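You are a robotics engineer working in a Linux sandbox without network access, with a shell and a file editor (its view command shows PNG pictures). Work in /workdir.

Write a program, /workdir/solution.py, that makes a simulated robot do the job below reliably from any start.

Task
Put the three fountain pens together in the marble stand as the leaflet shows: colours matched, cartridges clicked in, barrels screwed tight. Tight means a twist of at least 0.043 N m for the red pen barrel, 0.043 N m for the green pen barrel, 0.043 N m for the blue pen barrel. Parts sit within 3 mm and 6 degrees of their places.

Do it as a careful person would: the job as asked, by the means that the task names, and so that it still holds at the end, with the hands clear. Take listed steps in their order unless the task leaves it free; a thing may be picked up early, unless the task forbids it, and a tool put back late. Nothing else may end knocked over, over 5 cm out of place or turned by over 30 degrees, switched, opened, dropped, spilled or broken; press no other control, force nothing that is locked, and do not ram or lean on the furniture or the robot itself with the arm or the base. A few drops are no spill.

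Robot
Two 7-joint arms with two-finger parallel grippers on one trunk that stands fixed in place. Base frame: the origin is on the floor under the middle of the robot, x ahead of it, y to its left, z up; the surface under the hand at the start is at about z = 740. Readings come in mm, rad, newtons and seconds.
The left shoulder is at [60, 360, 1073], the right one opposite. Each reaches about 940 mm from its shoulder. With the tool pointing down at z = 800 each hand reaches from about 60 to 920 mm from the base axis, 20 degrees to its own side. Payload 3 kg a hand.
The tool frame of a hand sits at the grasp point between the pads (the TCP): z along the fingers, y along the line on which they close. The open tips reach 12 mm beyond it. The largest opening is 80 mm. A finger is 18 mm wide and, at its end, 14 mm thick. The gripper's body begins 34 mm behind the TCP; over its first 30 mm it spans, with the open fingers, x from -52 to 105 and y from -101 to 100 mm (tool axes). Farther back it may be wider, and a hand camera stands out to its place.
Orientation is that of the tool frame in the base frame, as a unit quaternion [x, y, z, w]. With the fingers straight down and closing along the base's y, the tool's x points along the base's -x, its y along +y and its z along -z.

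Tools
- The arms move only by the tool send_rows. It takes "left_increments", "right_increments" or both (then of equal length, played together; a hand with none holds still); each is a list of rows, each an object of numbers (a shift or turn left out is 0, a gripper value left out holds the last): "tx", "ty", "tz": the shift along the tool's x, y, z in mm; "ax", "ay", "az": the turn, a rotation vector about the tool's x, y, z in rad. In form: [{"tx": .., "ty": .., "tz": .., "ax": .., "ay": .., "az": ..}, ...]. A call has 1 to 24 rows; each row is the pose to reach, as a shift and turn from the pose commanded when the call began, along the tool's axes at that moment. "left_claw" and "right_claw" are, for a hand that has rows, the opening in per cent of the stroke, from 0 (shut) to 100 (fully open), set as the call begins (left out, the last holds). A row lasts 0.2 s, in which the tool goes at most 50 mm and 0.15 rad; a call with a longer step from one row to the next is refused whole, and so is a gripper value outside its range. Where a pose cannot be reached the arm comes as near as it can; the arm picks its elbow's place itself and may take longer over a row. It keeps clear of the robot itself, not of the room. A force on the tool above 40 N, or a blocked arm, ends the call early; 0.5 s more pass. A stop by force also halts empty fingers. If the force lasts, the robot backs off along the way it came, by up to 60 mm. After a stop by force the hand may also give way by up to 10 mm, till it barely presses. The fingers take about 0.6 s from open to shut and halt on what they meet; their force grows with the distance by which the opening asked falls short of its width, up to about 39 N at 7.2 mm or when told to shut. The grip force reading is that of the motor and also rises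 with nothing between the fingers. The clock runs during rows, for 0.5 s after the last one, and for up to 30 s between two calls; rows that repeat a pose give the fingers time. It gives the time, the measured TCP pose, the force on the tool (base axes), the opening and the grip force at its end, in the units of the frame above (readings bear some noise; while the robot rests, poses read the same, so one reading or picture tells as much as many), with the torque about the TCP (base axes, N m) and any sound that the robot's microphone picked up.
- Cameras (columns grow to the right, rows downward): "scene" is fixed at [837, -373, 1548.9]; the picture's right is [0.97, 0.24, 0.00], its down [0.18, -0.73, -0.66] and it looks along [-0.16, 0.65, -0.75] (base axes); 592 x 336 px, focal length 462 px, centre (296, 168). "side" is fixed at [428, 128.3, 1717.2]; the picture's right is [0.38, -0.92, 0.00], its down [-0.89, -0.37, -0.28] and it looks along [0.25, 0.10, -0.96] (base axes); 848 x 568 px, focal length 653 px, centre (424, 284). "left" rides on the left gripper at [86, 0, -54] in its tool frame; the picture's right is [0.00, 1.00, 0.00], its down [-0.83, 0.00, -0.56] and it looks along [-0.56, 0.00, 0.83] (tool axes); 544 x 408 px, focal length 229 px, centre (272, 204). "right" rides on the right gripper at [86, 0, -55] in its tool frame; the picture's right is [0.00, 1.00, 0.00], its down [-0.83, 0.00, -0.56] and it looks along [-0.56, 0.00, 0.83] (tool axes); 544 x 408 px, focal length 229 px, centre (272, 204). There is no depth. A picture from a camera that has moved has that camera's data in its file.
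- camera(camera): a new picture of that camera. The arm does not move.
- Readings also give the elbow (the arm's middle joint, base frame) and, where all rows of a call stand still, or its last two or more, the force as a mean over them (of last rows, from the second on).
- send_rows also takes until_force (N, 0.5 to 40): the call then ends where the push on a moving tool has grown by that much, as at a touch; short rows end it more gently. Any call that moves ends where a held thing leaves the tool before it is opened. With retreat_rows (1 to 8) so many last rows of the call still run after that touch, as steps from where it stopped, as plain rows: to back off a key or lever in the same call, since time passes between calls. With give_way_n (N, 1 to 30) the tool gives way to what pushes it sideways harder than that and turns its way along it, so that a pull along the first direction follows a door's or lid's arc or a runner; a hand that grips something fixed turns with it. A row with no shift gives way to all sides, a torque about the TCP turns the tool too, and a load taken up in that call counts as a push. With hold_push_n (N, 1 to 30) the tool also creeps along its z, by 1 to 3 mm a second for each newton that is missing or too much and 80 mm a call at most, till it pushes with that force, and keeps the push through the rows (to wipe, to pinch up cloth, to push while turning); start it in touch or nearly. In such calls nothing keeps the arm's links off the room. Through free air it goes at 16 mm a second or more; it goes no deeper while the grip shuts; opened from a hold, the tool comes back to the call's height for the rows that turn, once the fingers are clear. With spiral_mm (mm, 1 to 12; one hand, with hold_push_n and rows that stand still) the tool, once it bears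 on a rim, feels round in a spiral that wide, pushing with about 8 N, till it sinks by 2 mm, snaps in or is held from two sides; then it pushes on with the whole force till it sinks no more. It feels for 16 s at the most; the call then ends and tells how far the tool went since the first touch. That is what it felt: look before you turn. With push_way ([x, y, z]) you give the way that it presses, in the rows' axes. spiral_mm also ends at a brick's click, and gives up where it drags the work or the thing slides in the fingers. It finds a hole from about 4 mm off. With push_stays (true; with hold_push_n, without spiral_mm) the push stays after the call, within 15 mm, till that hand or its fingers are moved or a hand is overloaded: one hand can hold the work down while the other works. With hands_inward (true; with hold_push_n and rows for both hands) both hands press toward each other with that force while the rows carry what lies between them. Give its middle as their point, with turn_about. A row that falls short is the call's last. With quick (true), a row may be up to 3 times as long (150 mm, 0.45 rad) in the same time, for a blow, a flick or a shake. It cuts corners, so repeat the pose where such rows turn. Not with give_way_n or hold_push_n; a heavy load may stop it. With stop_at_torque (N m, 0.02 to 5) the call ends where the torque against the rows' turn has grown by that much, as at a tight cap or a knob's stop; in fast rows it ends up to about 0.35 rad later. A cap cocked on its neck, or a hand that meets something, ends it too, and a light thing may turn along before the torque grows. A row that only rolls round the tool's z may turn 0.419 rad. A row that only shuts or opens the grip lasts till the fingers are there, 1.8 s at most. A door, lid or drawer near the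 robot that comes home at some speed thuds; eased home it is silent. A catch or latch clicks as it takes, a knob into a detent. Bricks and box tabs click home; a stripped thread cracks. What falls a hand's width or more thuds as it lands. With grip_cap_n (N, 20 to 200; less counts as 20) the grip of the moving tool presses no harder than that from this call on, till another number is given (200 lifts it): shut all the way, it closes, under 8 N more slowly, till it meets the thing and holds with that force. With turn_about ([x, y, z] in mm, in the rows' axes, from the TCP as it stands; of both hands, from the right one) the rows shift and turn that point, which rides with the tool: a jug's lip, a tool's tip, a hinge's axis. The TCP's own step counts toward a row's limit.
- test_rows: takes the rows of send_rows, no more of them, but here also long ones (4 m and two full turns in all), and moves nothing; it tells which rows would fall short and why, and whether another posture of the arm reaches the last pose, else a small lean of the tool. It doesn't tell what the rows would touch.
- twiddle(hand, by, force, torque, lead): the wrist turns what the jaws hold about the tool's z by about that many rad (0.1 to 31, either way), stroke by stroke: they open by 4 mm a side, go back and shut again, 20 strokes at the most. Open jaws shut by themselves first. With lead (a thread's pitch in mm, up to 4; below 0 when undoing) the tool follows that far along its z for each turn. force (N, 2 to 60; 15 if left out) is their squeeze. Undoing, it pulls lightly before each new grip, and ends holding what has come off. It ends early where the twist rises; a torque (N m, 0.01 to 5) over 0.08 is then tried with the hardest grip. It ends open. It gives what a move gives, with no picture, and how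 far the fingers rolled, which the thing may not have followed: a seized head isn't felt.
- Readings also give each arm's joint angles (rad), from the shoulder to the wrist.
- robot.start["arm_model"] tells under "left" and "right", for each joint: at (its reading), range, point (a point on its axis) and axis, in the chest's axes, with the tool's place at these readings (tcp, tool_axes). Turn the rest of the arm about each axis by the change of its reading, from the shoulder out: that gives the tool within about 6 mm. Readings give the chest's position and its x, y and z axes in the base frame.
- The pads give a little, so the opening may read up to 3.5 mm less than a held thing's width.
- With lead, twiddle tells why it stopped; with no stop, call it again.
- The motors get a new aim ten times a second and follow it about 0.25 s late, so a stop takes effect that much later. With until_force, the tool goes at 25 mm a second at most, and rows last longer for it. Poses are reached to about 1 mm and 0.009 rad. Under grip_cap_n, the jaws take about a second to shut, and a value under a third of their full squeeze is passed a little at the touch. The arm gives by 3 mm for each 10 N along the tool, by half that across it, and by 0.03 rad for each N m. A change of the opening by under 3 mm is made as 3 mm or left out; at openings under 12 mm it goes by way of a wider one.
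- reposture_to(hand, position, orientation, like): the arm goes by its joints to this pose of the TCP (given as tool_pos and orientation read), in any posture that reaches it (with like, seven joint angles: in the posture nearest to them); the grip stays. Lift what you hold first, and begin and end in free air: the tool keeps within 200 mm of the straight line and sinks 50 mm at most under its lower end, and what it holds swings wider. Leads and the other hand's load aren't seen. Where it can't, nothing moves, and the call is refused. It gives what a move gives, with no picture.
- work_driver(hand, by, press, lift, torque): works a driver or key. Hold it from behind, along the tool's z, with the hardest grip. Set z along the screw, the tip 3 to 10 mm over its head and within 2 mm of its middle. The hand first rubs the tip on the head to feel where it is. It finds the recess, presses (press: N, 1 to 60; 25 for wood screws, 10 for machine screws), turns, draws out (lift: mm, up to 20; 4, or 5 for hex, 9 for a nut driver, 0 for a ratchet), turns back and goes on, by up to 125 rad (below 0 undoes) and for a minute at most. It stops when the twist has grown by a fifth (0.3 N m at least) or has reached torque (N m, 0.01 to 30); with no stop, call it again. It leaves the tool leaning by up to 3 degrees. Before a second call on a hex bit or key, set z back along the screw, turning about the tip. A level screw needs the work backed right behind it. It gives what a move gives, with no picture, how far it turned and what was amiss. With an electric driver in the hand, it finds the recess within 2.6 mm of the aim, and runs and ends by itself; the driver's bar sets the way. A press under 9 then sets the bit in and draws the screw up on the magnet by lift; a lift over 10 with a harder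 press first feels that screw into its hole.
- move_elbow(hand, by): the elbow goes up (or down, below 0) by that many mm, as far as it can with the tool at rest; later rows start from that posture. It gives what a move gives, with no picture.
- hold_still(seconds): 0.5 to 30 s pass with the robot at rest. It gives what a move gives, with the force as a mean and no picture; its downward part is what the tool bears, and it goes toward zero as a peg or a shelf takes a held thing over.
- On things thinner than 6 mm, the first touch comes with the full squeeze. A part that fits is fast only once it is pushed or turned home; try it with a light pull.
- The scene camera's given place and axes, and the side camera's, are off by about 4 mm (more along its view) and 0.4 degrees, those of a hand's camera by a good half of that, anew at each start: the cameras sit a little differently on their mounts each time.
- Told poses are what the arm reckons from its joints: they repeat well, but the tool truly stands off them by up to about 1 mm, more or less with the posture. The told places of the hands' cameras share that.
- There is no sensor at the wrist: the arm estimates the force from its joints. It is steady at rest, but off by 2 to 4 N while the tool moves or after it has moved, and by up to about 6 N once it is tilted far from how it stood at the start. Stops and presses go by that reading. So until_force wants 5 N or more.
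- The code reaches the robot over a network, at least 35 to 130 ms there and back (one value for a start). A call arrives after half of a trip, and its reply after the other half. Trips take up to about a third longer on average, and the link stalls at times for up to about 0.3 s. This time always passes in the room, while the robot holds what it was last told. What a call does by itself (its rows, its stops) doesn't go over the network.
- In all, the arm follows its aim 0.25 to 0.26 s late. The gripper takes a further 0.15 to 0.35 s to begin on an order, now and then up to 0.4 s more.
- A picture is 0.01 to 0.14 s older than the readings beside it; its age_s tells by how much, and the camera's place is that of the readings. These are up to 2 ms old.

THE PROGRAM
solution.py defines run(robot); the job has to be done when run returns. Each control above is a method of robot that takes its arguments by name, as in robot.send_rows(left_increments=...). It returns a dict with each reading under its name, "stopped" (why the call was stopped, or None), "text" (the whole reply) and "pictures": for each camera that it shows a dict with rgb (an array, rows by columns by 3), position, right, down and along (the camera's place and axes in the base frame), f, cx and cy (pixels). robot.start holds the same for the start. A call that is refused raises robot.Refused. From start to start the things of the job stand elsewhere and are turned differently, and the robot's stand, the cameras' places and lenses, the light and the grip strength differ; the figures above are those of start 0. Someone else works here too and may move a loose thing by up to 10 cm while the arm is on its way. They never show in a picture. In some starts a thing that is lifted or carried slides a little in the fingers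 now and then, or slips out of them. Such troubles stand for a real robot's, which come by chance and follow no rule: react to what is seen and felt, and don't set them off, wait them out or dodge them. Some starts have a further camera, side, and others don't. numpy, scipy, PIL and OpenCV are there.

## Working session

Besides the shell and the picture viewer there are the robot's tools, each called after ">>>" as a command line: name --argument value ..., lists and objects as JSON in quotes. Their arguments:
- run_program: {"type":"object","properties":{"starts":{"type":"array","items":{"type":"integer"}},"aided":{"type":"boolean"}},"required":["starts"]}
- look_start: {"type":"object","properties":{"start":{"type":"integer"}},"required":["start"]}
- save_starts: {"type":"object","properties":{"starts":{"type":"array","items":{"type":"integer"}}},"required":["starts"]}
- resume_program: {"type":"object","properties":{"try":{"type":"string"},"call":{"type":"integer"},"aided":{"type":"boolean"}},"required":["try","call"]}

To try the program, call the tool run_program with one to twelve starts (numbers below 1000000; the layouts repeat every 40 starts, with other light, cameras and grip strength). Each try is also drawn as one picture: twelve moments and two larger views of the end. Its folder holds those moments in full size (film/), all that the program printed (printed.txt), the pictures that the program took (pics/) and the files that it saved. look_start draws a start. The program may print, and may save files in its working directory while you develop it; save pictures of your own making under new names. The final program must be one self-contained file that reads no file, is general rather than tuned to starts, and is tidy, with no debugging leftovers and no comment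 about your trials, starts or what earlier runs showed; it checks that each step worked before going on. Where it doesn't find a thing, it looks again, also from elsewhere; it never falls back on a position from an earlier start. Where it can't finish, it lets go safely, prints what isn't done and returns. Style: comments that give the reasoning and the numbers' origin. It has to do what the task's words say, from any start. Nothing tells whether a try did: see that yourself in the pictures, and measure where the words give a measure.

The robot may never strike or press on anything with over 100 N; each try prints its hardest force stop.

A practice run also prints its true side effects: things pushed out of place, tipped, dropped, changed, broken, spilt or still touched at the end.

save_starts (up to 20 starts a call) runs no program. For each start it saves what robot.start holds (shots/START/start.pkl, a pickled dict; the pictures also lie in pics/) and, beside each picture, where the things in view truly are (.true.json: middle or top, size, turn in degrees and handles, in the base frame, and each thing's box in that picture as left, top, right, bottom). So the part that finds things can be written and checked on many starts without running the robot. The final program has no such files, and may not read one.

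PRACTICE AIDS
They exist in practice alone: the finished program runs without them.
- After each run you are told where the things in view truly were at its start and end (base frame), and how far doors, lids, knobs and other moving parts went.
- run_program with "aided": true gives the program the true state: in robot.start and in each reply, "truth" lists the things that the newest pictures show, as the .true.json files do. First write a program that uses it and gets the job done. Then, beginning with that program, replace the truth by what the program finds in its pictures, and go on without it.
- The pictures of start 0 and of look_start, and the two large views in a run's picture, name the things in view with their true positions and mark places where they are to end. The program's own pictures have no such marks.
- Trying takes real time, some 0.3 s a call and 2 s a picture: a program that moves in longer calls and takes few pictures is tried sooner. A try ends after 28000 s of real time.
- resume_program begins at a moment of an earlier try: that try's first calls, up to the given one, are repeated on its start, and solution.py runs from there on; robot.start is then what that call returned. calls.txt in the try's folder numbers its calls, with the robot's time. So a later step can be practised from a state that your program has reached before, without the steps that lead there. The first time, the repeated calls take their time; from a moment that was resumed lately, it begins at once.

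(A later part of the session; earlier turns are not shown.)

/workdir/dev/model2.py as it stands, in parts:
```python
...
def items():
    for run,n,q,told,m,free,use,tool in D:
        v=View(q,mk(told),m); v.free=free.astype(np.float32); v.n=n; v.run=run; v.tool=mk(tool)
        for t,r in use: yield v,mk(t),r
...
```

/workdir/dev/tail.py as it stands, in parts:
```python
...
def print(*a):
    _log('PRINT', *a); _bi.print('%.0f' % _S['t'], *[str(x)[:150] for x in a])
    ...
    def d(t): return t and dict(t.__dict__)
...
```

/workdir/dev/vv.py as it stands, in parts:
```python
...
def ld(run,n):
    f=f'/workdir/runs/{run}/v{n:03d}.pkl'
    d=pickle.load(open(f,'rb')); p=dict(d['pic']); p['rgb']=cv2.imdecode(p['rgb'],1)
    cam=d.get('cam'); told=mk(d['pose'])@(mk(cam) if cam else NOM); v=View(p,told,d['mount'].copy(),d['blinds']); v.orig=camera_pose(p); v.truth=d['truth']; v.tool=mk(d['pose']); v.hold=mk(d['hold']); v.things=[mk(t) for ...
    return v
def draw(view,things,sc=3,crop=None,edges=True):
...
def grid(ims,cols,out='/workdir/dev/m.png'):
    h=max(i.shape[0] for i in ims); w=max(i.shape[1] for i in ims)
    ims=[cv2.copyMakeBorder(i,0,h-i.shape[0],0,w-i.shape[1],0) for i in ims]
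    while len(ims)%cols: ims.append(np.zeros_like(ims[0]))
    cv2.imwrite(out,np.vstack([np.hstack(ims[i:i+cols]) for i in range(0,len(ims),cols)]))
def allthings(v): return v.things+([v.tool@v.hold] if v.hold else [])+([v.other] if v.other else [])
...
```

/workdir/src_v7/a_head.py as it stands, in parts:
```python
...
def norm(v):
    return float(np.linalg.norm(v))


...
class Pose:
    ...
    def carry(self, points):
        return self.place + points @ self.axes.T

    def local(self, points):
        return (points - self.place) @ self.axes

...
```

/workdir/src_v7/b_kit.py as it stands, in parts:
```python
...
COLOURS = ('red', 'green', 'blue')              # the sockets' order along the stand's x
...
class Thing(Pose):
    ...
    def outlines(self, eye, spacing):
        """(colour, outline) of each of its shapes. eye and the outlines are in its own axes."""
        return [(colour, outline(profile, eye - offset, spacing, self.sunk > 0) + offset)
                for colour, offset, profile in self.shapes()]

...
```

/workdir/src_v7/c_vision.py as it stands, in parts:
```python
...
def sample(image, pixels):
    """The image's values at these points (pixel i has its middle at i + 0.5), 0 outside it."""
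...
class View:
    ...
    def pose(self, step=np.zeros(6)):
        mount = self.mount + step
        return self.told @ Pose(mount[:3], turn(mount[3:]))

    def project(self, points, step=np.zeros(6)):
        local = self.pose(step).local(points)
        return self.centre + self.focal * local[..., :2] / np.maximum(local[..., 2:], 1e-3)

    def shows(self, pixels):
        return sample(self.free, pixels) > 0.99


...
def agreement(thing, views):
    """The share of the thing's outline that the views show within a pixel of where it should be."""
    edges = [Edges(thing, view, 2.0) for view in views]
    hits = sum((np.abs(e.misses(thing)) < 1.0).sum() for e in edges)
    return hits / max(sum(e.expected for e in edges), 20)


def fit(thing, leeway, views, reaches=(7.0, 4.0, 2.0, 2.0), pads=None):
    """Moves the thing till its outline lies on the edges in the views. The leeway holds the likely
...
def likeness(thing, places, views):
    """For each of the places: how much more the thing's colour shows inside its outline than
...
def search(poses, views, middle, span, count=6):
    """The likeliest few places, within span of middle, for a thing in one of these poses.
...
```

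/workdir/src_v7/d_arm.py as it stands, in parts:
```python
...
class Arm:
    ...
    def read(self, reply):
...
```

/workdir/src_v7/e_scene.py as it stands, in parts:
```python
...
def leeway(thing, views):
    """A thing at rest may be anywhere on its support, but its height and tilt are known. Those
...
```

```bash
cd /workdir && cat dev/sv.py | head -60; cat dev/vv.py; ls runs | tail -20; ls runs/037_start1119 | head -20
```

```text
from vv import *
from common import load
import os,re
NM={'section':'nib section','cartridge':'ink cartridge','barrel':'pen barrel'}
def survey_views(run):
    L=open(f'/workdir/runs/{run}/log.txt').read()
    pre=L[:L.index(' have ')]; ns=[int(n) for n in re.findall(r'look \w+ v(\d+)',pre)]
    nxt=ld(run,ns[-1]+1); V=[ld(run,n) for n in ns]
    for v in V: v.mount=nxt.mount if v.hand==nxt.hand else v.mount
    return V,nxt.things[0]
if __name__=='__main__':
  for run in sorted(glob.glob(sys.argv[1] if len(sys.argv)>1 else '../runs/03[34]*')):
    run=os.path.basename(run); S,T=load(int(run.split('start')[1])%40)
    V,stand=survey_views(run)
    sc=Scene(); sc.stand=stand; t0=time.time()
    sc.adopt(list(itertools.product(KINDS,COLOURS)),V,stand.place)
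    out=[]
    for k,c in itertools.product(KINDS,COLOURS):
        t=T.get(f'{c} {NM[k]}'); p=sc.loose.get((k,c))
        if not p: out.append(' MISS'); continue
        if not t: out.append('  ?  '); continue
        e=norm(level(p.place-np.array(t['centre'])))
        out.append('%4.1f/%.2f'%(e,agreement(p,V))+('!' if e>4 else ''))
    print(run[-4:],len(V),*out,'%.0fs'%(time.time()-t0),'lum %.0f'%V[0].rgb.mean())
import sys,glob,pickle,time
exec(''.join(open('/workdir/src/'+f).read() for f in ('a_head.py','b_kit.py','c_vision.py','d_arm.py','e_scene.py')))
np.set_printoptions(suppress=True,precision=2,linewidth=200)
def mk(d):
    if not d: return None
    t=Thing.__new__(Thing) if 'kind' in d else Pose.__new__(Pose); t.__dict__.update(d); return t
NOM=Pose([85.65,0,-54.6],np.array([[0,1,0],[-.8269,0,-.5624],[-.5624,0,.8269]]).T)
def ld(run,n):
    f=f'/workdir/runs/{run}/v{n:03d}.pkl'
    d=pickle.load(open(f,'rb')); p=dict(d['pic']); p['rgb']=cv2.imdecode(p['rgb'],1)
    cam=d.get('cam'); told=mk(d['pose'])@(mk(cam) if cam else NOM); v=View(p,told,d['mount'].copy(),d['blinds']); v.orig=camera_pose(p); v.truth=d['truth']; v.tool=mk(d['pose']); v.hold=mk(d['hold']); v.things=[mk(t) for t in d['things']]; [(t.__dict__.setdefault('fallen',False),t.__dict__.setdefault('examined',False)) for t in v.things]; v.opening=d['opening']; v.hand=d['hand']; v.n=n; v.other=mk(d.get('other'))
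    return v
def draw(view,things,sc=3,crop=None,edges=True):
    im=cv2.resize(view.rgb[...,::-1].astype(np.uint8),None,fx=sc,fy=sc,interpolation=cv2.INTER_CUBIC)
    for t in things:
        e=Edges(t,view,2.0)
        eye=t.local(view.pose().place)
        for c,o,pr in t.shapes():
            for p in view.project(t.place+(outline(pr,eye-o,1.0)[0]+o)@t.axes.T):
                if abs(p).max()<2000: cv2.circle(im,tuple((p*sc).astype(int).tolist()),1,(255,255,0),-1)
        if edges:
          for p in e.found: cv2.circle(im,tuple((p*sc).astype(int).tolist()),1,(0,255,255),-1)
    if crop: im=im[crop[1]*sc:crop[3]*sc,crop[0]*sc:crop[2]*sc].copy()
    cv2.putText(im,'v%d'%view.n,(4,16),0,0.5,(0,255,255),1)
    return im
def grid(ims,cols,out='/workdir/dev/m.png'):
    h=max(i.shape[0] for i in ims); w=max(i.shape[1] for i in ims)
    ims=[cv2.copyMakeBorder(i,0,h-i.shape[0],0,w-i.shape[1],0) for i in ims]
    while len(ims)%cols: ims.append(np.zeros_like(ims[0]))
    cv2.imwrite(out,np.vstack([np.hstack(ims[i:i+cols]) for i in range(0,len(ims),cols)]))
def allthings(v): return v.things+([v.tool@v.hold] if v.hold else [])+([v.other] if v.other else [])
if __name__=='__main__':
    run=sys.argv[1]; cols=int(sys.argv[2]); sc=int(sys.argv[3]); crop=list(map(int,sys.argv[4].split(',')))
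    V=[ld(run,int(n)) for n in sys.argv[5:]]
    grid([draw(v,allthings(v),sc,crop) for v in V],cols)
035_start1104
035_start1105
035_start1106
035_start1107
035_start1108
035_start1109
035_start1110
035_start1111
035_start1112
035_start1113
036_start1114
036_start1116
036_start1117
036_start1127
037_start1118
037_start1119
037_start1120
037_start1121
037_start1122
037_start1123
calls.txt
errs.txt
film
film.png
log.txt
pics
printed.txt
solution.py
v001.pkl
v002.pkl
v003.pkl
v004.pkl
v005.pkl
v006.pkl
v007.pkl
v008.pkl
v009.pkl
v010.pkl
v011.pkl
v012.pkl
```

```bash
cd /workdir/dev && cat > hue.py <<'EOF'
from vv import *
import os,collections
D=collections.defaultdict(list)
for run in sorted(glob.glob('../runs/03[3-7]*')):
    run=os.path.basename(run)
    n=len(glob.glob(f'../runs/{run}/v*.pkl'))
    R=collections.defaultdict(list)
    for i in range(7,n,4):
        v=ld(run,i)
        log=np.log(cv2.GaussianBlur(v.rgb,(0,0),0.6)+8)
        for t in allthings(v):
            for col,loc in t.outlines(t.local(v.pose().place),2.0):
                if not loc.size: continue
                px=v.project(t.carry(loc[2])); px=px[v.shows(px)]
                if len(px)<5: continue
                k=sample(v.tint[col],px)>0.6
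                if k.mean()<0.6: continue
                l=sample(log,px[k]); R[col].append(np.c_[l[:,0]-l[:,1],l[:,2]-l[:,1]])
    out=[]
    for c in COLOURS:
        a=np.vstack(R[c]); D[c].append(a)
        out.append(f"{c} r{np.percentile(a[:,0],[2,50,98])} b{np.percentile(a[:,1],[2,50,98])}")
    print(run[-4:],*out)
a=np.vstack(D['red']); print('red r-b',np.percentile(a[:,0]-a[:,1],[0.1,1,5,50]))
a=np.vstack(D['blue']); print('blue r',np.percentile(a[:,0],[50,95,99,99.9]))
EOF
python3 hue.py; grep -n "PRINT" ../runs/037_start1119/log.txt | head; grep -n "confirm NO" ../runs/037_start1119/log.txt | head -3
```

```text
1007 red r[0.55 0.94 1.4 ] b[-0.36 -0.11  0.01] green r[-0.67 -0.42 -0.22] b[-0.74 -0.51 -0.26] blue r[-0.45 -0.14  0.05] b[0.22 0.5  0.73]
1009 red r[0.64 1.05 1.52] b[-0.44 -0.16 -0.04] green r[-0.96 -0.43 -0.22] b[-0.86 -0.67 -0.38] blue r[-0.62 -0.12  0.12] b[0.25 0.48 0.76]
1015 red r[0.64 1.   1.39] b[-0.49 -0.2  -0.13] green r[-0.66 -0.36 -0.22] b[-0.84 -0.59 -0.46] blue r[-0.26 -0.05  0.04] b[0.23 0.36 0.6 ]
1016 red r[0.63 0.91 1.33] b[-0.27 -0.12 -0.06] green r[-0.93 -0.42 -0.23] b[-0.85 -0.67 -0.4 ] blue r[-0.56 -0.16  0.09] b[0.23 0.53 0.78]
1017 red r[0.65 1.06 1.49] b[-0.47 -0.2  -0.11] green r[-0.81 -0.45 -0.22] b[-0.87 -0.69 -0.41] blue r[-0.44 -0.15  0.08] b[0.21 0.47 0.71]
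1018 red r[0.62 0.93 1.28] b[-0.39 -0.15 -0.09] green r[-0.69 -0.48 -0.24] b[-0.86 -0.63 -0.46] blue r[-0.35 -0.12  0.06] b[0.24 0.45 0.58]
1019 red r[0.6  0.95 1.43] b[-0.39 -0.14 -0.09] green r[-0.76 -0.4  -0.22] b[-0.9  -0.6  -0.42] blue r[-0.43 -0.1   0.07] b[0.26 0.42 0.72]
1020 red r[0.56 0.88 1.35] b[-0.39 -0.11 -0.04] green r[-0.83 -0.48 -0.26] b[-0.76 -0.56 -0.43] blue r[-0.35 -0.1   0.09] b[0.23 0.49 0.68]
1021 red r[0.55 0.98 1.39] b[-0.44 -0.13 -0.05] green r[-0.84 -0.48 -0.22] b[-0.8  -0.56 -0.25] blue r[-0.43 -0.14  0.08] b[0.21 0.47 0.73]
1022 red r[0.63 1.03 1.35] b[-0.47 -0.15 -0.06] green r[-0.63 -0.38 -0.22] b[-0.85 -0.57 -0.38] blue r[-0.22 -0.06  0.18] b[0.24 0.44 0.6 ]
1023 red r[0.53 0.92 1.48] b[-0.4  -0.15 -0.02] green r[-0.73 -0.38 -0.22] b[-0.84 -0.55 -0.3 ] blue r[-0.39 -0.08  0.1 ] b[0.23 0.4  0.69]
1035 red r[0.6  0.99 1.39] b[-0.4  -0.17 -0.06] green r[-0.71 -0.41 -0.23] b[-0.84 -0.63 -0.42] blue r[-0.29 -0.03  0.15] b[0.25 0.45 0.64]
1000 red r[0.64 0.86 1.23] b[-0.43 -0.22 -0.11] green r[-0.82 -0.39 -0.22] b[-0.88 -0.64 -0.4 ] blue r[-0.33  0.01  0.16] b[0.25 0.46 0.64]
1001 red r[0.75 1.01 1.47] b[-0.5  -0.29 -0.16] green r[-0.66 -0.44 -0.22] b[-0.89 -0.68 -0.49] blue r[-0.23 -0.01  0.15] b[0.28 0.46 0.65]
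1002 red r[0.65 0.98 1.4 ] b[-0.45 -0.2  -0.1 ] green r[-0.71 -0.41 -0.23] b[-0.92 -0.65 -0.38] blue r[-0.29 -0.08  0.16] b[0.21 0.42 0.61]
1003 red r[0.56 0.98 1.44] b[-0.37 -0.12 -0.04] green r[-0.85 -0.43 -0.23] b[-0.78 -0.53 -0.32] blue r[-0.49 -0.13  0.04] b[0.25 0.46 0.72]
1004 red r[0.7  0.97 1.34] b[-0.46 -0.26 -0.13] green r[-0.65 -0.33 -0.22] b[-0.93 -0.68 -0.46] blue r[-0.44 -0.07  0.13] b[0.26 0.46 0.67]
1005 red r[0.6  0.96 1.5 ] b[-0.34 -0.14 -0.04] green r[-0.8  -0.47 -0.22] b[-0.84 -0.62 -0.39] blue r[-0.47 -0.1   0.12] b[0.27 0.48 0.71]
1006 red r[0.66 1.12 1.53] b[-0.46 -0.23 -0.14] green r[-0.83 -0.4  -0.22] b[-0.9  -0.67 -0.46] blue r[-0.44 -0.13  0.03] b[0.24 0.44 0.64]
1008 red r[0.65 0.93 1.37] b[-0.47 -0.26 -0.13] green r[-0.59 -0.35 -0.22] b[-0.87 -0.67 -0.41] blue r[-0.41 -0.07  0.14] b[0.25 0.43 0.6 ]
1010 red r[0.63 0.98 1.55] b[-0.48 -0.18 -0.07] green r[-0.76 -0.48 -0.22] b[-0.8  -0.66 -0.38] blue r[-0.42 -0.15  0.05] b[0.25 0.5  0.69]
1011 red r[0.59 0.96 1.45] b[-0.34 -0.11 -0.05] green r[-0.96 -0.5  -0.22] b[-0.8 -0.6 -0.3] blue r[-0.68 -0.17  0.07] b[0.22 0.53 0.83]
1012 red r[0.6  0.93 1.38] b[-0.4  -0.17 -0.09] green r[-0.86 -0.39 -0.23] b[-0.85 -0.61 -0.44] blue r[-0.31 -0.07  0.13] b[0.25 0.42 0.63]
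213: 246.2 #144 PRINT the red section has slipped out of the left hand
266: 306.3 #178 PRINT the red section is not where it was
310: 353.4 #205 PRINT the red section is not where it was
348: 390.8 #228 PRINT no hand can bring the red section to its socket
392: 442.5 #255 PRINT the red section is not where it was
429: 478.5 #278 PRINT what looked like the red section is something else
546: 588.2 #347 PRINT the blue barrel is not where it was
848:1094.6 #590 PRINT the red section is not where it was
887:1128.3 #614 PRINT no hand can bring the red section to its socket
925:1163.2 #637 PRINT no hand can bring the red section to its socket
265: 306.3 #178   confirm NO red section@[ 806.1 -534.9  748.1]/[-64. -77.   2.] moved [ 3.   1.3 -0.1] a 0.27 l 0.45 
309: 353.4 #205   confirm NO red section@[ 804.2 -535.2  748.9]/[-63. -77.   0.] moved [ 0.3  1.2 -0. ] a 0.30 l 0.52 
391: 442.5 #255   confirm NO red section@[ 803.7 -535.5  749.1]/[-63. -78.  -1.] moved [ 0.7  0.7 -0. ] a 0.27 l 0.52 Traceback (most recent call last):
  File "/workdir/dev/hue.py", line 21, in <module>
    a=np.vstack(R[c]); D[c].append(a)
    return _nx.concatenate(arrs, 0, dtype=dtype, casting=casting)
           ~~~~~~~~~~~~~~~^^^^^^^^^^^^^^^^^^^^^^^^^^^^^^^^^^^^^^^
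ValueError: need at least one array to concatenate
```

```bash
cd /workdir && sed -n 520,580p runs/037_start1119/log.txt | cut -c1-220; grep -h "confirm" runs/03[67]*/log.txt | grep -v "NO" | awk '{for(i=1;i<=NF;i++) if($i=="a") print $6,$(i+1),$(i+3)}' | sed 's/@.* \([0-9.]* [0-9.-]*\)$/ \1/' | sort | awk '{k=$1; n[k]++; if(!(k in a)||$2<a[k])a[k]=$2; if(!(k in l)||$3<l[k])l[k]=$3} END{for(k in n) print k,n[k],a[k],l[k]}' | head
```

```text
 565.0 #332       l send [3, 8.0] [750.1   1.3 893.3] z[ 21.  -0. -98.] x[-98.   0. -21.] F [-2.1  0.9  1.9] Mz 0.04 w 6.1 elb 202.9 q4 1.34
 565.0 #333    look left v87
 565.0 #333   held [v87] green cartridge@[750.9   1.4 866.5]/[  0.  -0. 100.] off [0.  0.1 0.7] agree 0.99 
 565.0 #333   confirm OK green section@[750.7   1.2 796.7]/[ -1.  -0. 100.] moved [-0.  -0.  -0.4] a 0.33 l 1.00 
 565.0 #333   mouth [750.6   1.2 828. ] off [ -0.2  -0.  -18. ]
 568.8 #334       l send [15, 8.0] [750.8   0.6 874.4] z[ 21.  -0. -98.] x[-98.   0. -21.] F [-2.4  0.2  0.8] Mz 0.03 w 6.1 elb 201.0 q4 1.33 stopped in row 15 (left hand): the force on the tool changed by as much as was
 568.8 #334 click left hand [cartridge, green]
 570.8 #335       l send [7, 12] [751.2   0.6 874.2] z[ 22.  -0. -98.] x[-98.   0. -22.] F [-3.7 -0.4 10.7] Mz 0.0 w 6.1 elb 201.0 q4 1.33
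 572.8 #336       l send [7, 22] [752.3   0.  873.6] z[ 22.  -0. -97.] x[-97.  -0. -22.] F [-3.7  1.1 21.7] Mz -0.05 w 6.1 elb 201.0 q4 1.33
 574.7 #337       l send [7, 30] [751.7   0.2 869.7] z[ 23.  -1. -97.] x[-97.  -0. -23.] F [-2.   1.7 29. ] Mz -0.02 w 6.1 elb 200.0 q4 1.35 heard: snap
 575.5 #338       l send [1] [749.9   1.  869.7] z[ 22.  -0. -98.] x[-98.  -0. -22.] F [ 1.3 -0.6  6.5] Mz -0.12 w 6.1 elb 200.9 q4 1.35
 575.5 #338 let_go left hand [cartridge, green]
 577.1 #339       l send [1, 32.5] [749.9   1.1 869.6] z[ 22.  -0. -98.] x[-98.  -0. -22.] F [-0.9  0.   1.1] Mz -0.14 w 26.2 elb 200.9 q4 1.35
 577.1 #340    look left v88
 577.1 #340   confirm OK green cartridge@[752.    1.  845.9]/[  3.  -0. 100.] moved [ 1.3 -0.3 -0.1] a 0.90 l 0.93 
 578.2 #341       l send [2] [748.9   1.1 905.9] z[ 21.  -0. -98.] x[-98.  -0. -21.] F [-1.4 -0.6  0.1] Mz -0.16 w 26.2 elb 206.1 q4 1.35
 578.2 #341 pick [barrel, blue]
 578.2 #341   -> plan_fetch [left hand, [ 0.   0.7 28.3] z[ -0. -21. -98.] x[  0.  98. -21.]] 1.4s
 581.3 #342       l send [1, np.float64(32.5)] [749.    1.1 905.9] z[ 21.  -0. -98.] x[-98.  -0. -21.] F [-1.5 -0.6  0.2] Mz -0.16 w 26.2 elb 206.1 q4 1.35
 583.4 #343       l repo [] [704.   34.8 924.5] z[  9. -10. -99.] x[-69.  71. -13.] F [-1.3  0.3  0.4] Mz -0.11 w 26.2 elb 228.1 q4 1.59
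 585.4 #344       l repo [] [662.8  66.9 910.5] z[  0. -21. -98.] x[  0.  98. -21.] F [-0.6 -1.4  0.9] Mz -0.03 w 26.2 elb 250.0 q4 1.79
 585.4 #345    look left v89
 585.4 #345   confirm OK blue barrel@[662.6  54.7 805.8]/[ -1.   0. 100.] moved [-0.5  0.3 -0.2] a 0.36 l 0.62 
 588.2 #346       l send [2, 8.0] [663.   55.5 870.6] z[  0. -21. -98.] x[  0.  98. -21.] F [-1.2  0.3  1.1] Mz -0.06 w 26.2 elb 240.1 q4 1.78
 588.2 #347    look left v90
 588.2 #347   confirm NO blue barrel@[662.6  53.5 804.7]/[ -1.   1. 100.] moved [ 0.  -1.1 -0.4] a 0.38 l 0.54 
 588.2 #347 PRINT the blue barrel is not where it was
 589.1 #348       l send [1, 32.75] [663.   55.4 871. ] z[  0. -21. -98.] x[  0.  98. -21.] F [-1.3  0.4  1.2] Mz -0.08 w 26.2 elb 240.1 q4 1.78
 590.0 #349       l send [1] [663.   54.6 909.7] z[  0. -21. -98.] x[  0.  98. -21.] F [-1.2 -0.8  0.4] Mz -0.04 w 26.2 elb 247.1 q4 1.77
 590.8 #350       r send [1, 56.5] [ 449.9 -300.3 1083.5] z[  -0.    0. -100.] x[-100.   -0.    0.] F [ 2.4 -0.3 -1. ] Mz 0.18 w 45.2 elb -340.9 q4 2.52
 591.6 #351       r send [1] [ 450.  -300.3 1083.5] z[  -0.    0. -100.] x[-100.   -0.    0.] F [ 2.4 -0.4 -1. ] Mz 0.17 w 45.2 elb -340.9 q4 2.52
 591.6 #351 survey
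 594.3 #352       l repo [] [ 600.1   79.1 1077.7] z[   0.   -0. -100.] x[-89.  46.  -0.] F [-0.8 -0.5 -0.5] Mz -0.06 w 26.2 elb 287.0 q4 1.82
 594.3 #353    look left v91
 596.5 #354       l repo [] [ 645.1   56.1 1037.6] z[  -0.    0. -100.] x[-89. -46.  -0.] F [-2.4  1.   0.8] Mz 0.01 w 26.2 elb 253.9 q4 1.66
 596.5 #355    look left v92
 598.7 #356       l repo [] [ 645.2   56.4 1038. ] z[   0.    0. -100.] x[-89.  46.   0.] F [-0.9 -1.2  0.1] Mz -0.1 w 26.2 elb 261.0 q4 1.66
 600.8 #357       l repo [] [ 644.7   55.9 1037.7] z[  -0.    0. -100.] x[-13.  99.   0.] F [-1.6  0.9  0.3] Mz -0.07 w 26.2 elb 260.0 q4 1.66
 600.8 #358    look left v93
 600.8 #358   have stand@[751.4   0.9 763.8]/[  0.  -0. 100.]   
 600.8 #358   have red barrel@[662.1   4.6 806.3]/[  0.   0. 100.] found  
 600.8 #358   have green barrel@[664.2 104.9 806.3]/[ -0.  -1. 100.] found  
 600.8 #358   have blue barrel@[663.4  54.8 806.3]/[ -1.  -0. 100.] found  
 600.8 #358   have red cartridge@[612.9  56.2 776.3]/[ -0.  -0. 100.] found  
 600.8 #358   have red section@[ 805.9 -532.3  748.8]/[88. 48.  1.] found fallen 
 600.8 #358   have blue cartridge@[735.7 -65.3 847.3]/[  0.   0. 100.]   
 600.8 #358   have blue section@[735.7 -65.3 798.3]/[  0.   0. 100.]   
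 600.8 #358   have green cartridge@[751.4   0.9 847.3]/[  0.   0. 100.]   
 600.8 #358   have green section@[751.4   0.9 798.3]/[  0.   0. 100.]   
 600.8 #358 examine blue barrel@[663.4  54.8 806.3]/[ -1.  -0. 100.]
 604.6 #359       l repo [] [637.1  67.8 932.6] z[  -0.   -0. -100.] x[12. 99. -0.] F [-0.6 -1.3  1.9] Mz -0.08 w 26.2 elb 249.1 q4 1.81
 604.6 #360    look left v94
 607.1 #361       l repo [] [636.6  67.9 917.5] z[  -0.   -0. -100.] x[-89.  45.   0.] F [-1.2  0.3  0.3] Mz -0.07 w 26.2 elb 237.9 q4 1.82
 607.1 #362    look left v95
 609.7 #363       l repo [] [637.2  68.1 932.9] z[   0.    0. -100.] x[-73. -69.  -0.] F [-1.7 -1.5 -0.1] Mz -0.04 w 26.2 elb 245.8 q4 1.82
 609.7 #364    look left v96
 609.7 #364   have blue barrel@[662.3  54.3 806.3]/[ -0.   0. 100.] found  
 609.7 #364 pick [barrel, blue]
 609.7 #364   -> plan_fetch [left hand, [-0.4  0.6 28.3] z[ 10. -18. -98.] x[-49.  85. -21.]] 0.9s
 612.2 #365       l send [1, np.float64(32.5)] [637.1  67.8 933.1] z[   0.    0. -100.] x[-73. -68.  -0.] F [-1.9 -1.1 -0.4] Mz -0.05 w 26.2 elb 245.8 q4 1.82
 614.3 #366       l repo [] [646.1  64.4 926. ] z[  4. -10. -99.] x[-99.  16.  -6.] F [-0.6 -0.4  0.1] Mz 0.13 w 26.2 elb 249.1 q4 1.85
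barrel 112 0.36 0.62
cartridge 138 0.63 0.35
section 142 0.17 0.83
```

```bash
cd /workdir/dev && python3 vv.py 037_start1119 2 2 120,60,420,380 89 90 && grep -h "confirm" ../runs/03[3-7]*/log.txt | grep barrel | grep -o "a [0-9.]* l [0-9.-]*" | sort | head -20
```

```text
a 0.35 l 0.33
a 0.36 l 0.36
a 0.36 l 0.39
a 0.36 l 0.62
a 0.38 l 0.54
a 0.40 l 0.40
a 0.45 l 0.91
a 0.48 l 0.76
a 0.51 l 0.79
a 0.54 l 0.77
a 0.54 l 0.78
a 0.58 l 0.88
a 0.58 l 0.92
a 0.59 l 0.94
a 0.60 l 0.92
a 0.61 l 0.88
a 0.62 l 0.71
a 0.62 l 0.86
a 0.63 l 0.99
a 0.64 l 0.84
```

View /workdir/dev/m.png

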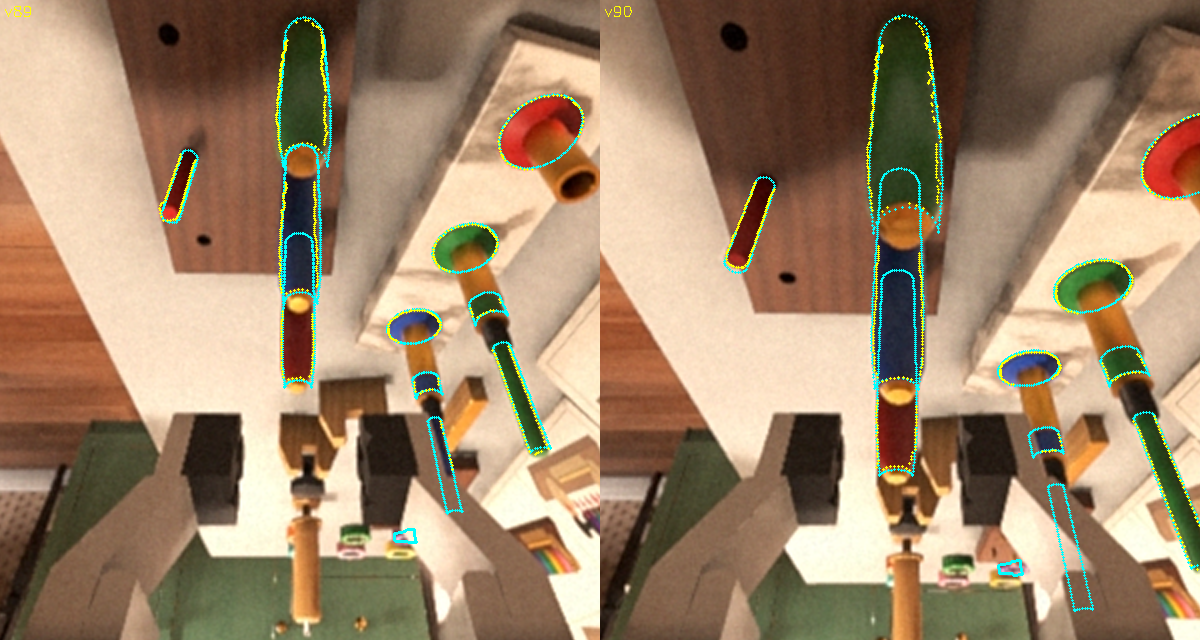

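```bash
cd /workdir/dev && grep -B1 "confirm" ../runs/03[3-7]*/log.txt | grep -B1 -E "(barrel|cartridge).* a 0\.[0-4]" | cut -c1-200 | head -50
```

```text
../runs/033_start1007/log.txt- 414.9 #239   hold blue barrel@[-10.8   0.1  26.3]/[ 41.  -0. -91.] agree 0.82 
../runs/033_start1007/log.txt: 414.9 #239   confirm OK blue cartridge@[ 888.5 -157.   846.2]/[  2.   1. 100.] moved [ 1.1  0.6 -0. ] a 0.46 l 0.72 
--
../runs/033_start1023/log.txt- 731.1 #401    look right v59
../runs/033_start1023/log.txt: 731.1 #401   confirm OK red barrel@[ 636.8 -506.8  861.3]/[  0.  -1. 100.] moved [ 0.2 -0.9 -1.5] a 0.45 l 0.91 
--
../runs/034_start1000/log.txt: 911.5 #514   confirm OK green barrel@[714.7 144.  805.2]/[  0.  -0. 100.] moved [-0.  -0.6 -0.2] a 0.51 l 0.79 
../runs/034_start1000/log.txt: 911.5 #514   confirm OK green barrel@[714.6 144.  805. ]/[  1.  -0. 100.] moved [-0.1 -0.  -0.2] a 0.48 l 0.76 
--
../runs/034_start1056/log.txt- 880.1 #519   hold blue barrel@[-5.8 -0.1 24.8]/[   6.    0. -100.] agree 0.53 
../runs/034_start1056/log.txt: 880.1 #519   confirm NO blue cartridge@[735.7  77.  846.4]/[  0.   0. 100.] moved [0. 0. 0.] a 0.00 l 0.00 
--
../runs/034_start1056/log.txt- 893.2 #530   hold blue barrel@[-7.7 -0.3 23.7]/[ 12.   0. -99.] agree 0.72 
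../runs/034_start1056/log.txt: 893.2 #530   confirm NO blue cartridge@[737.8  74.8 846.9]/[  4.  -6. 100.] moved [ 1.7 -2.6  0.6] a 0.13 l 0.00 
--
../runs/034_start1056/log.txt- 895.8 #532   hold blue barrel@[-7.3 -0.3 23.8]/[ 11.   0. -99.] agree 0.72 
../runs/034_start1056/log.txt: 895.8 #532   confirm NO blue cartridge@[737.   77.6 846. ]/[  2.   2. 100.] moved [ 0.9  1.1 -0.1] a 0.29 l 0.24 
--
../runs/035_start1104/log.txt- 588.5 #336   hold green barrel@[ 5.3 -0.1 29.2]/[-21.   0. -98.] agree 0.84 
../runs/035_start1104/log.txt: 588.5 #336   confirm NO green cartridge@[749.3 231.9 846.2]/[  0.   0. 100.] moved [0. 0. 0.] a 0.00 l 0.00 
--
../runs/035_start1104/log.txt- 591.1 #338   hold green barrel@[ 5.3 -0.1 29.2]/[-21.   0. -98.] agree 0.88 
../runs/035_start1104/log.txt: 591.1 #338   confirm NO green cartridge@[749.4 232.3 846.2]/[  0.  -0. 100.] moved [ 0.1 -0.1  0.1] a 0.18 l 0.26 
--
../runs/035_start1109/log.txt- 473.8 #263    look left v49
../runs/035_start1109/log.txt: 473.8 #263   confirm NO green cartridge@[604.  139.9 744.3]/[ 89. -45.   0.] moved [-0.9  0.9 -0.2] a 0.31 l 0.68 
--
../runs/035_start1113/log.txt- 642.5 #371   hold red barrel@[-9.7 -0.4 25.1]/[ 39.   0. -92.] agree 0.83 
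../runs/035_start1113/log.txt: 642.5 #371   confirm NO red cartridge@[776.9 -84.  846.1]/[  3.   1. 100.] moved [ 1.2  0.3 -0. ] a 0.29 l 0.53 
--
../runs/037_start1118/log.txt- 860.6 #474    look left v98
../runs/037_start1118/log.txt: 860.6 #474   confirm NO green barrel@[814.7 356.5 862.3]/[  1.  -1. 100.] moved [-0.3  0.2 -0.8] a 0.40 l 0.40 
../runs/037_start1118/log.txt: 860.6 #474   confirm NO green barrel@[812.9 354.7 868.9]/[ -2.  -3. 100.] moved [-2.1 -1.6 -0.2] a 0.36 l 0.39 
../runs/037_start1118/log.txt: 860.6 #474   confirm NO green barrel@[812.8 354.5 874.5]/[ -3.  -4. 100.] moved [-2.3 -1.8 -0.5] a 0.36 l 0.36 
../runs/037_start1118/log.txt: 860.6 #474   confirm NO green barrel@[812.7 354.4 880.6]/[ -3.  -4. 100.] moved [-2.3 -1.8 -0.5] a 0.35 l 0.33 
--
../runs/037_start1119/log.txt- 585.4 #345    look left v89
../runs/037_start1119/log.txt: 585.4 #345   confirm OK blue barrel@[662.6  54.7 805.8]/[ -1.   0. 100.] moved [-0.5  0.3 -0.2] a 0.36 l 0.62 
--
../runs/037_start1119/log.txt- 588.2 #347    look left v90
../runs/037_start1119/log.txt: 588.2 #347   confirm NO blue barrel@[662.6  53.5 804.7]/[ -1.   1. 100.] moved [ 0.  -1.1 -0.4] a 0.38 l 0.54 
```

```bash
cd /workdir/dev && python3 - <<'EOF'
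from vv import *
V=[ld('037_start1118',98),ld('035_start1109',49),ld('034_start1056',len(glob.glob('../runs/034_start1056/v*.pkl'))-8)]
ims=[draw(v,allthings(v),2,(120,20,420,380)) for v in V]+[draw(v,[],2,(120,20,420,380)) for v in V]
grid(ims,3)
EOF
```

```text
(no output)
```

View /workdir/dev/m.png

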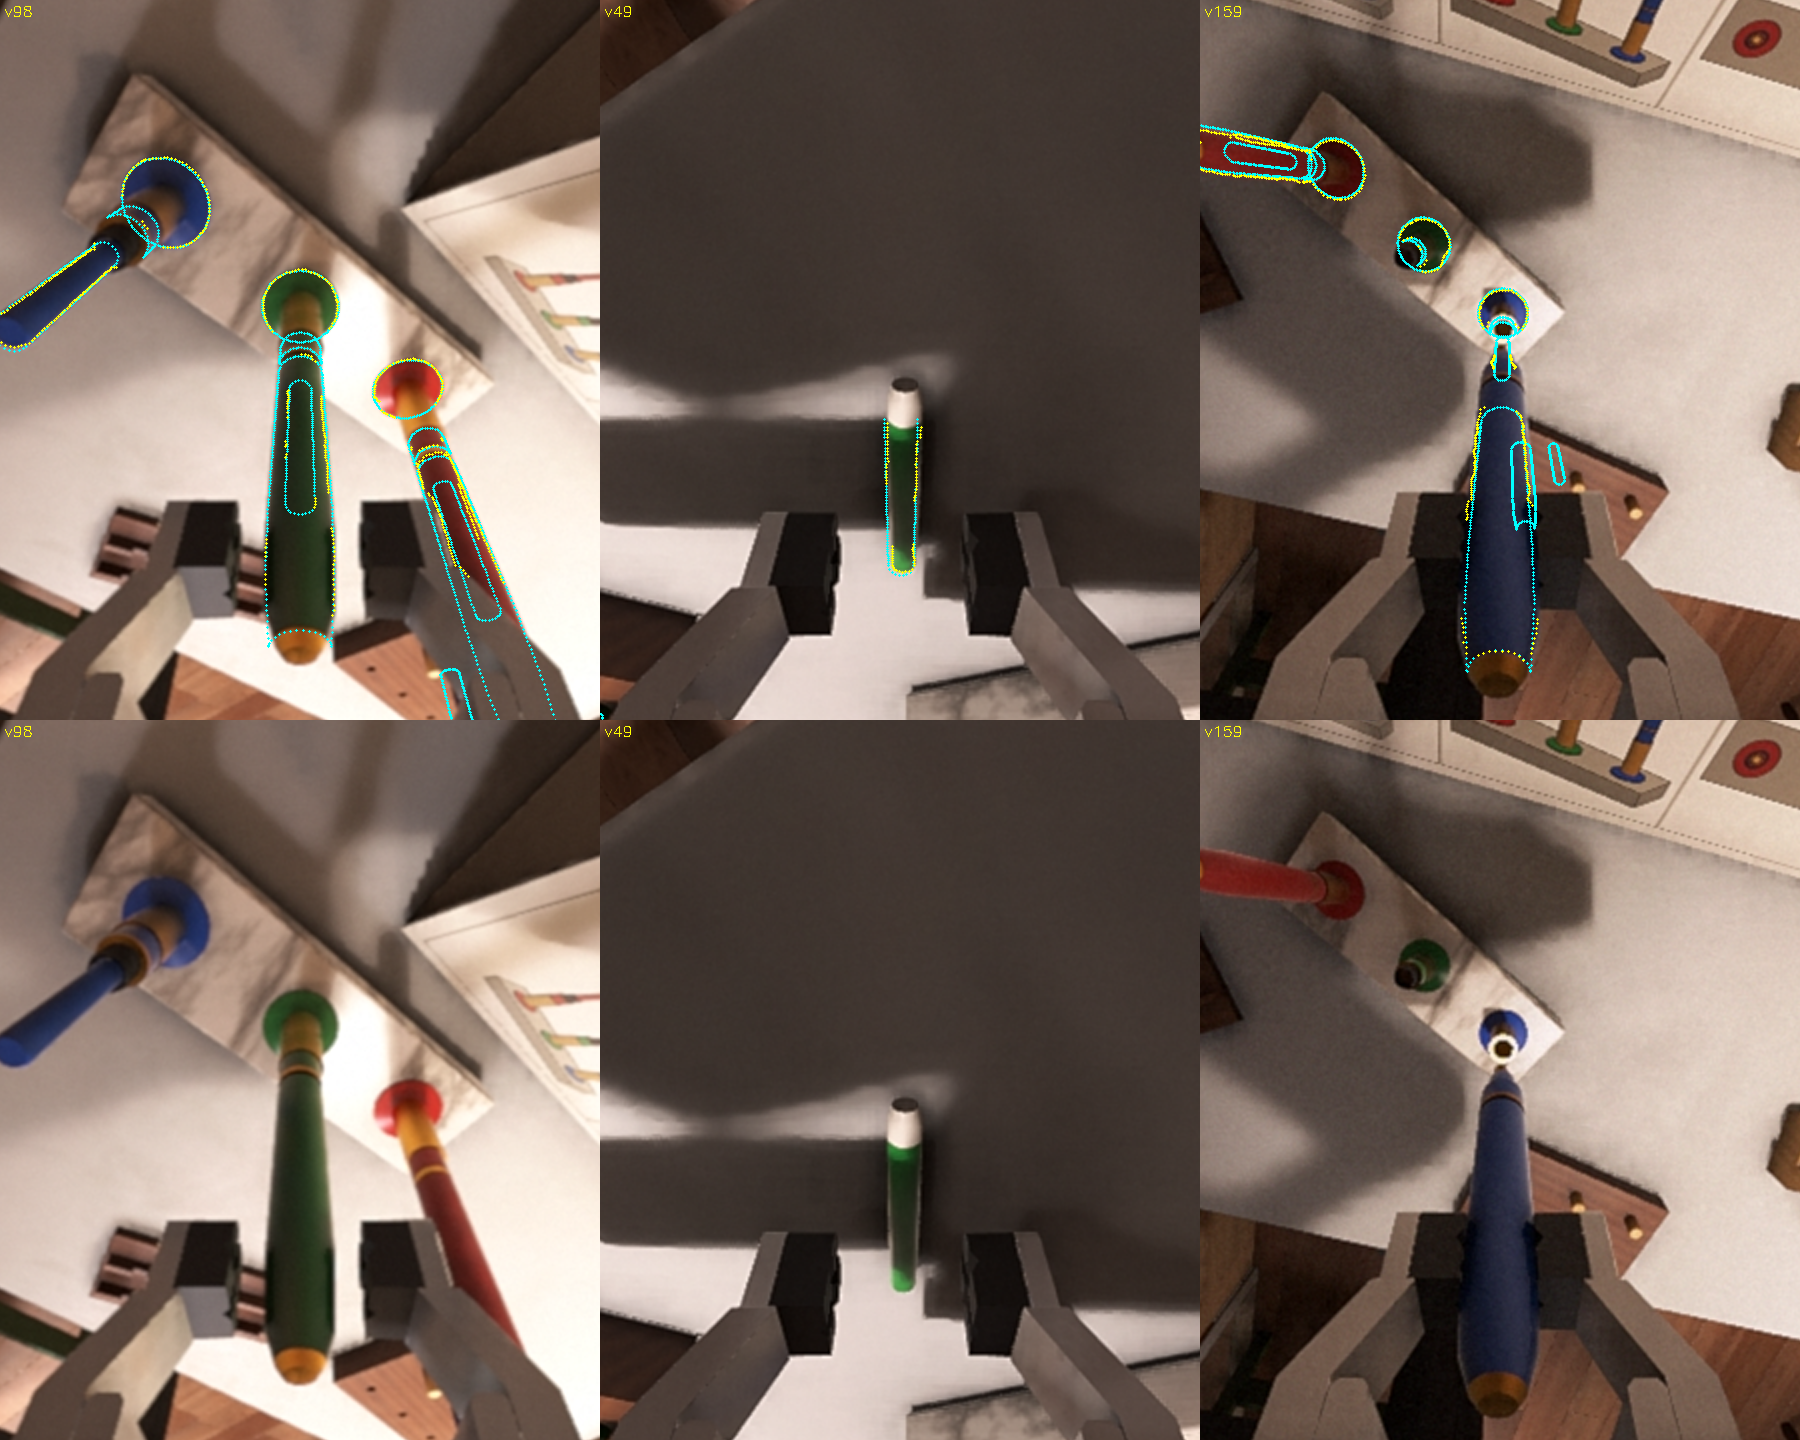

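```bash
cd /workdir/dev && cat > gr.py <<'EOF'
from vv import *
import os,collections
def tint(v,off):
    log=np.log(cv2.GaussianBlur(v.rgb,(0,0),0.6)+8); r,b=log[...,0]-log[...,1],log[...,2]-log[...,1]
    v.tint['green']=np.clip(np.minimum(off-r,-b)/0.35,0,1)
R=collections.defaultdict(list)
for run in sorted(glob.glob('../runs/03[3-7]*')):
    run=os.path.basename(run)
    L=open(f'../runs/{run}/log.txt').read().split('\n'); n=0
    for l in L:
        m=re.search(r'look \w+ v(\d+)',l)
        if m: n=int(m.group(1))
        m=re.search(r'confirm (\w+) green (\w+)@\[ *([-\d.]+) +([-\d.]+) +([-\d.]+) *\]',l)
        if m and (m.group(1)=='OK' or run.endswith('1118')):
            v=ld(run,n); p=np.array(list(map(float,m.groups()[2:])))
            c=[t for t in v.things if t.name==(m.group(2),'green') and norm(t.place-p)<5]
            if not c: continue
            row=[]
            for off in (0,0.05,0.1):
                tint(v,off); s=fit(c[0],np.minimum(leeway(c[0],[v]),2),[v]); row+=[agreement(s,[v]),likeness(s,s.place[None],[v])[0]]
            R[m.group(2),bool(c[0].pivot)].append(row)
for k,a in R.items():
    a=np.array(a); print(k,len(a),'min',a.min(0),'p10',np.percentile(a,10,axis=0),'med',np.median(a,0))
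EOF
python3 gr.py
```

```text
('section', False) 118 min [0.46 0.82 0.54 0.85 0.57 0.86] p10 [0.64 0.89 0.64 0.88 0.64 0.88] med [0.85 0.98 0.82 1.   0.78 1.  ]
('section', True) 116 min [0.16 0.69 0.19 0.75 0.22 0.75] p10 [0.19 0.88 0.22 0.9  0.25 0.9 ] med [0.33 1.   0.35 1.   0.38 0.99]
('cartridge', False) 100 min [0.7  0.83 0.65 0.84 0.65 0.87] p10 [0.91 0.91 0.91 0.93 0.9  0.96] med [0.98 1.   0.99 1.   0.99 1.  ]
('cartridge', True) 114 min [0.64 0.33 0.71 0.44 0.7  0.52] p10 [0.81 0.87 0.79 0.86 0.77 0.83] med [0.9  0.96 0.9  0.95 0.9  0.92]
('barrel', False) 95 min [0.48 0.77 0.52 0.84 0.59 0.83] p10 [0.69 0.91 0.72 0.93 0.71 0.91] med [0.89 0.98 0.89 0.98 0.9  0.96]
('barrel', True) 87 min [0.4  0.4  0.45 0.54 0.44 0.63] p10 [0.67 0.81 0.68 0.82 0.69 0.81] med [0.8  0.87 0.81 0.88 0.8  0.87]
```

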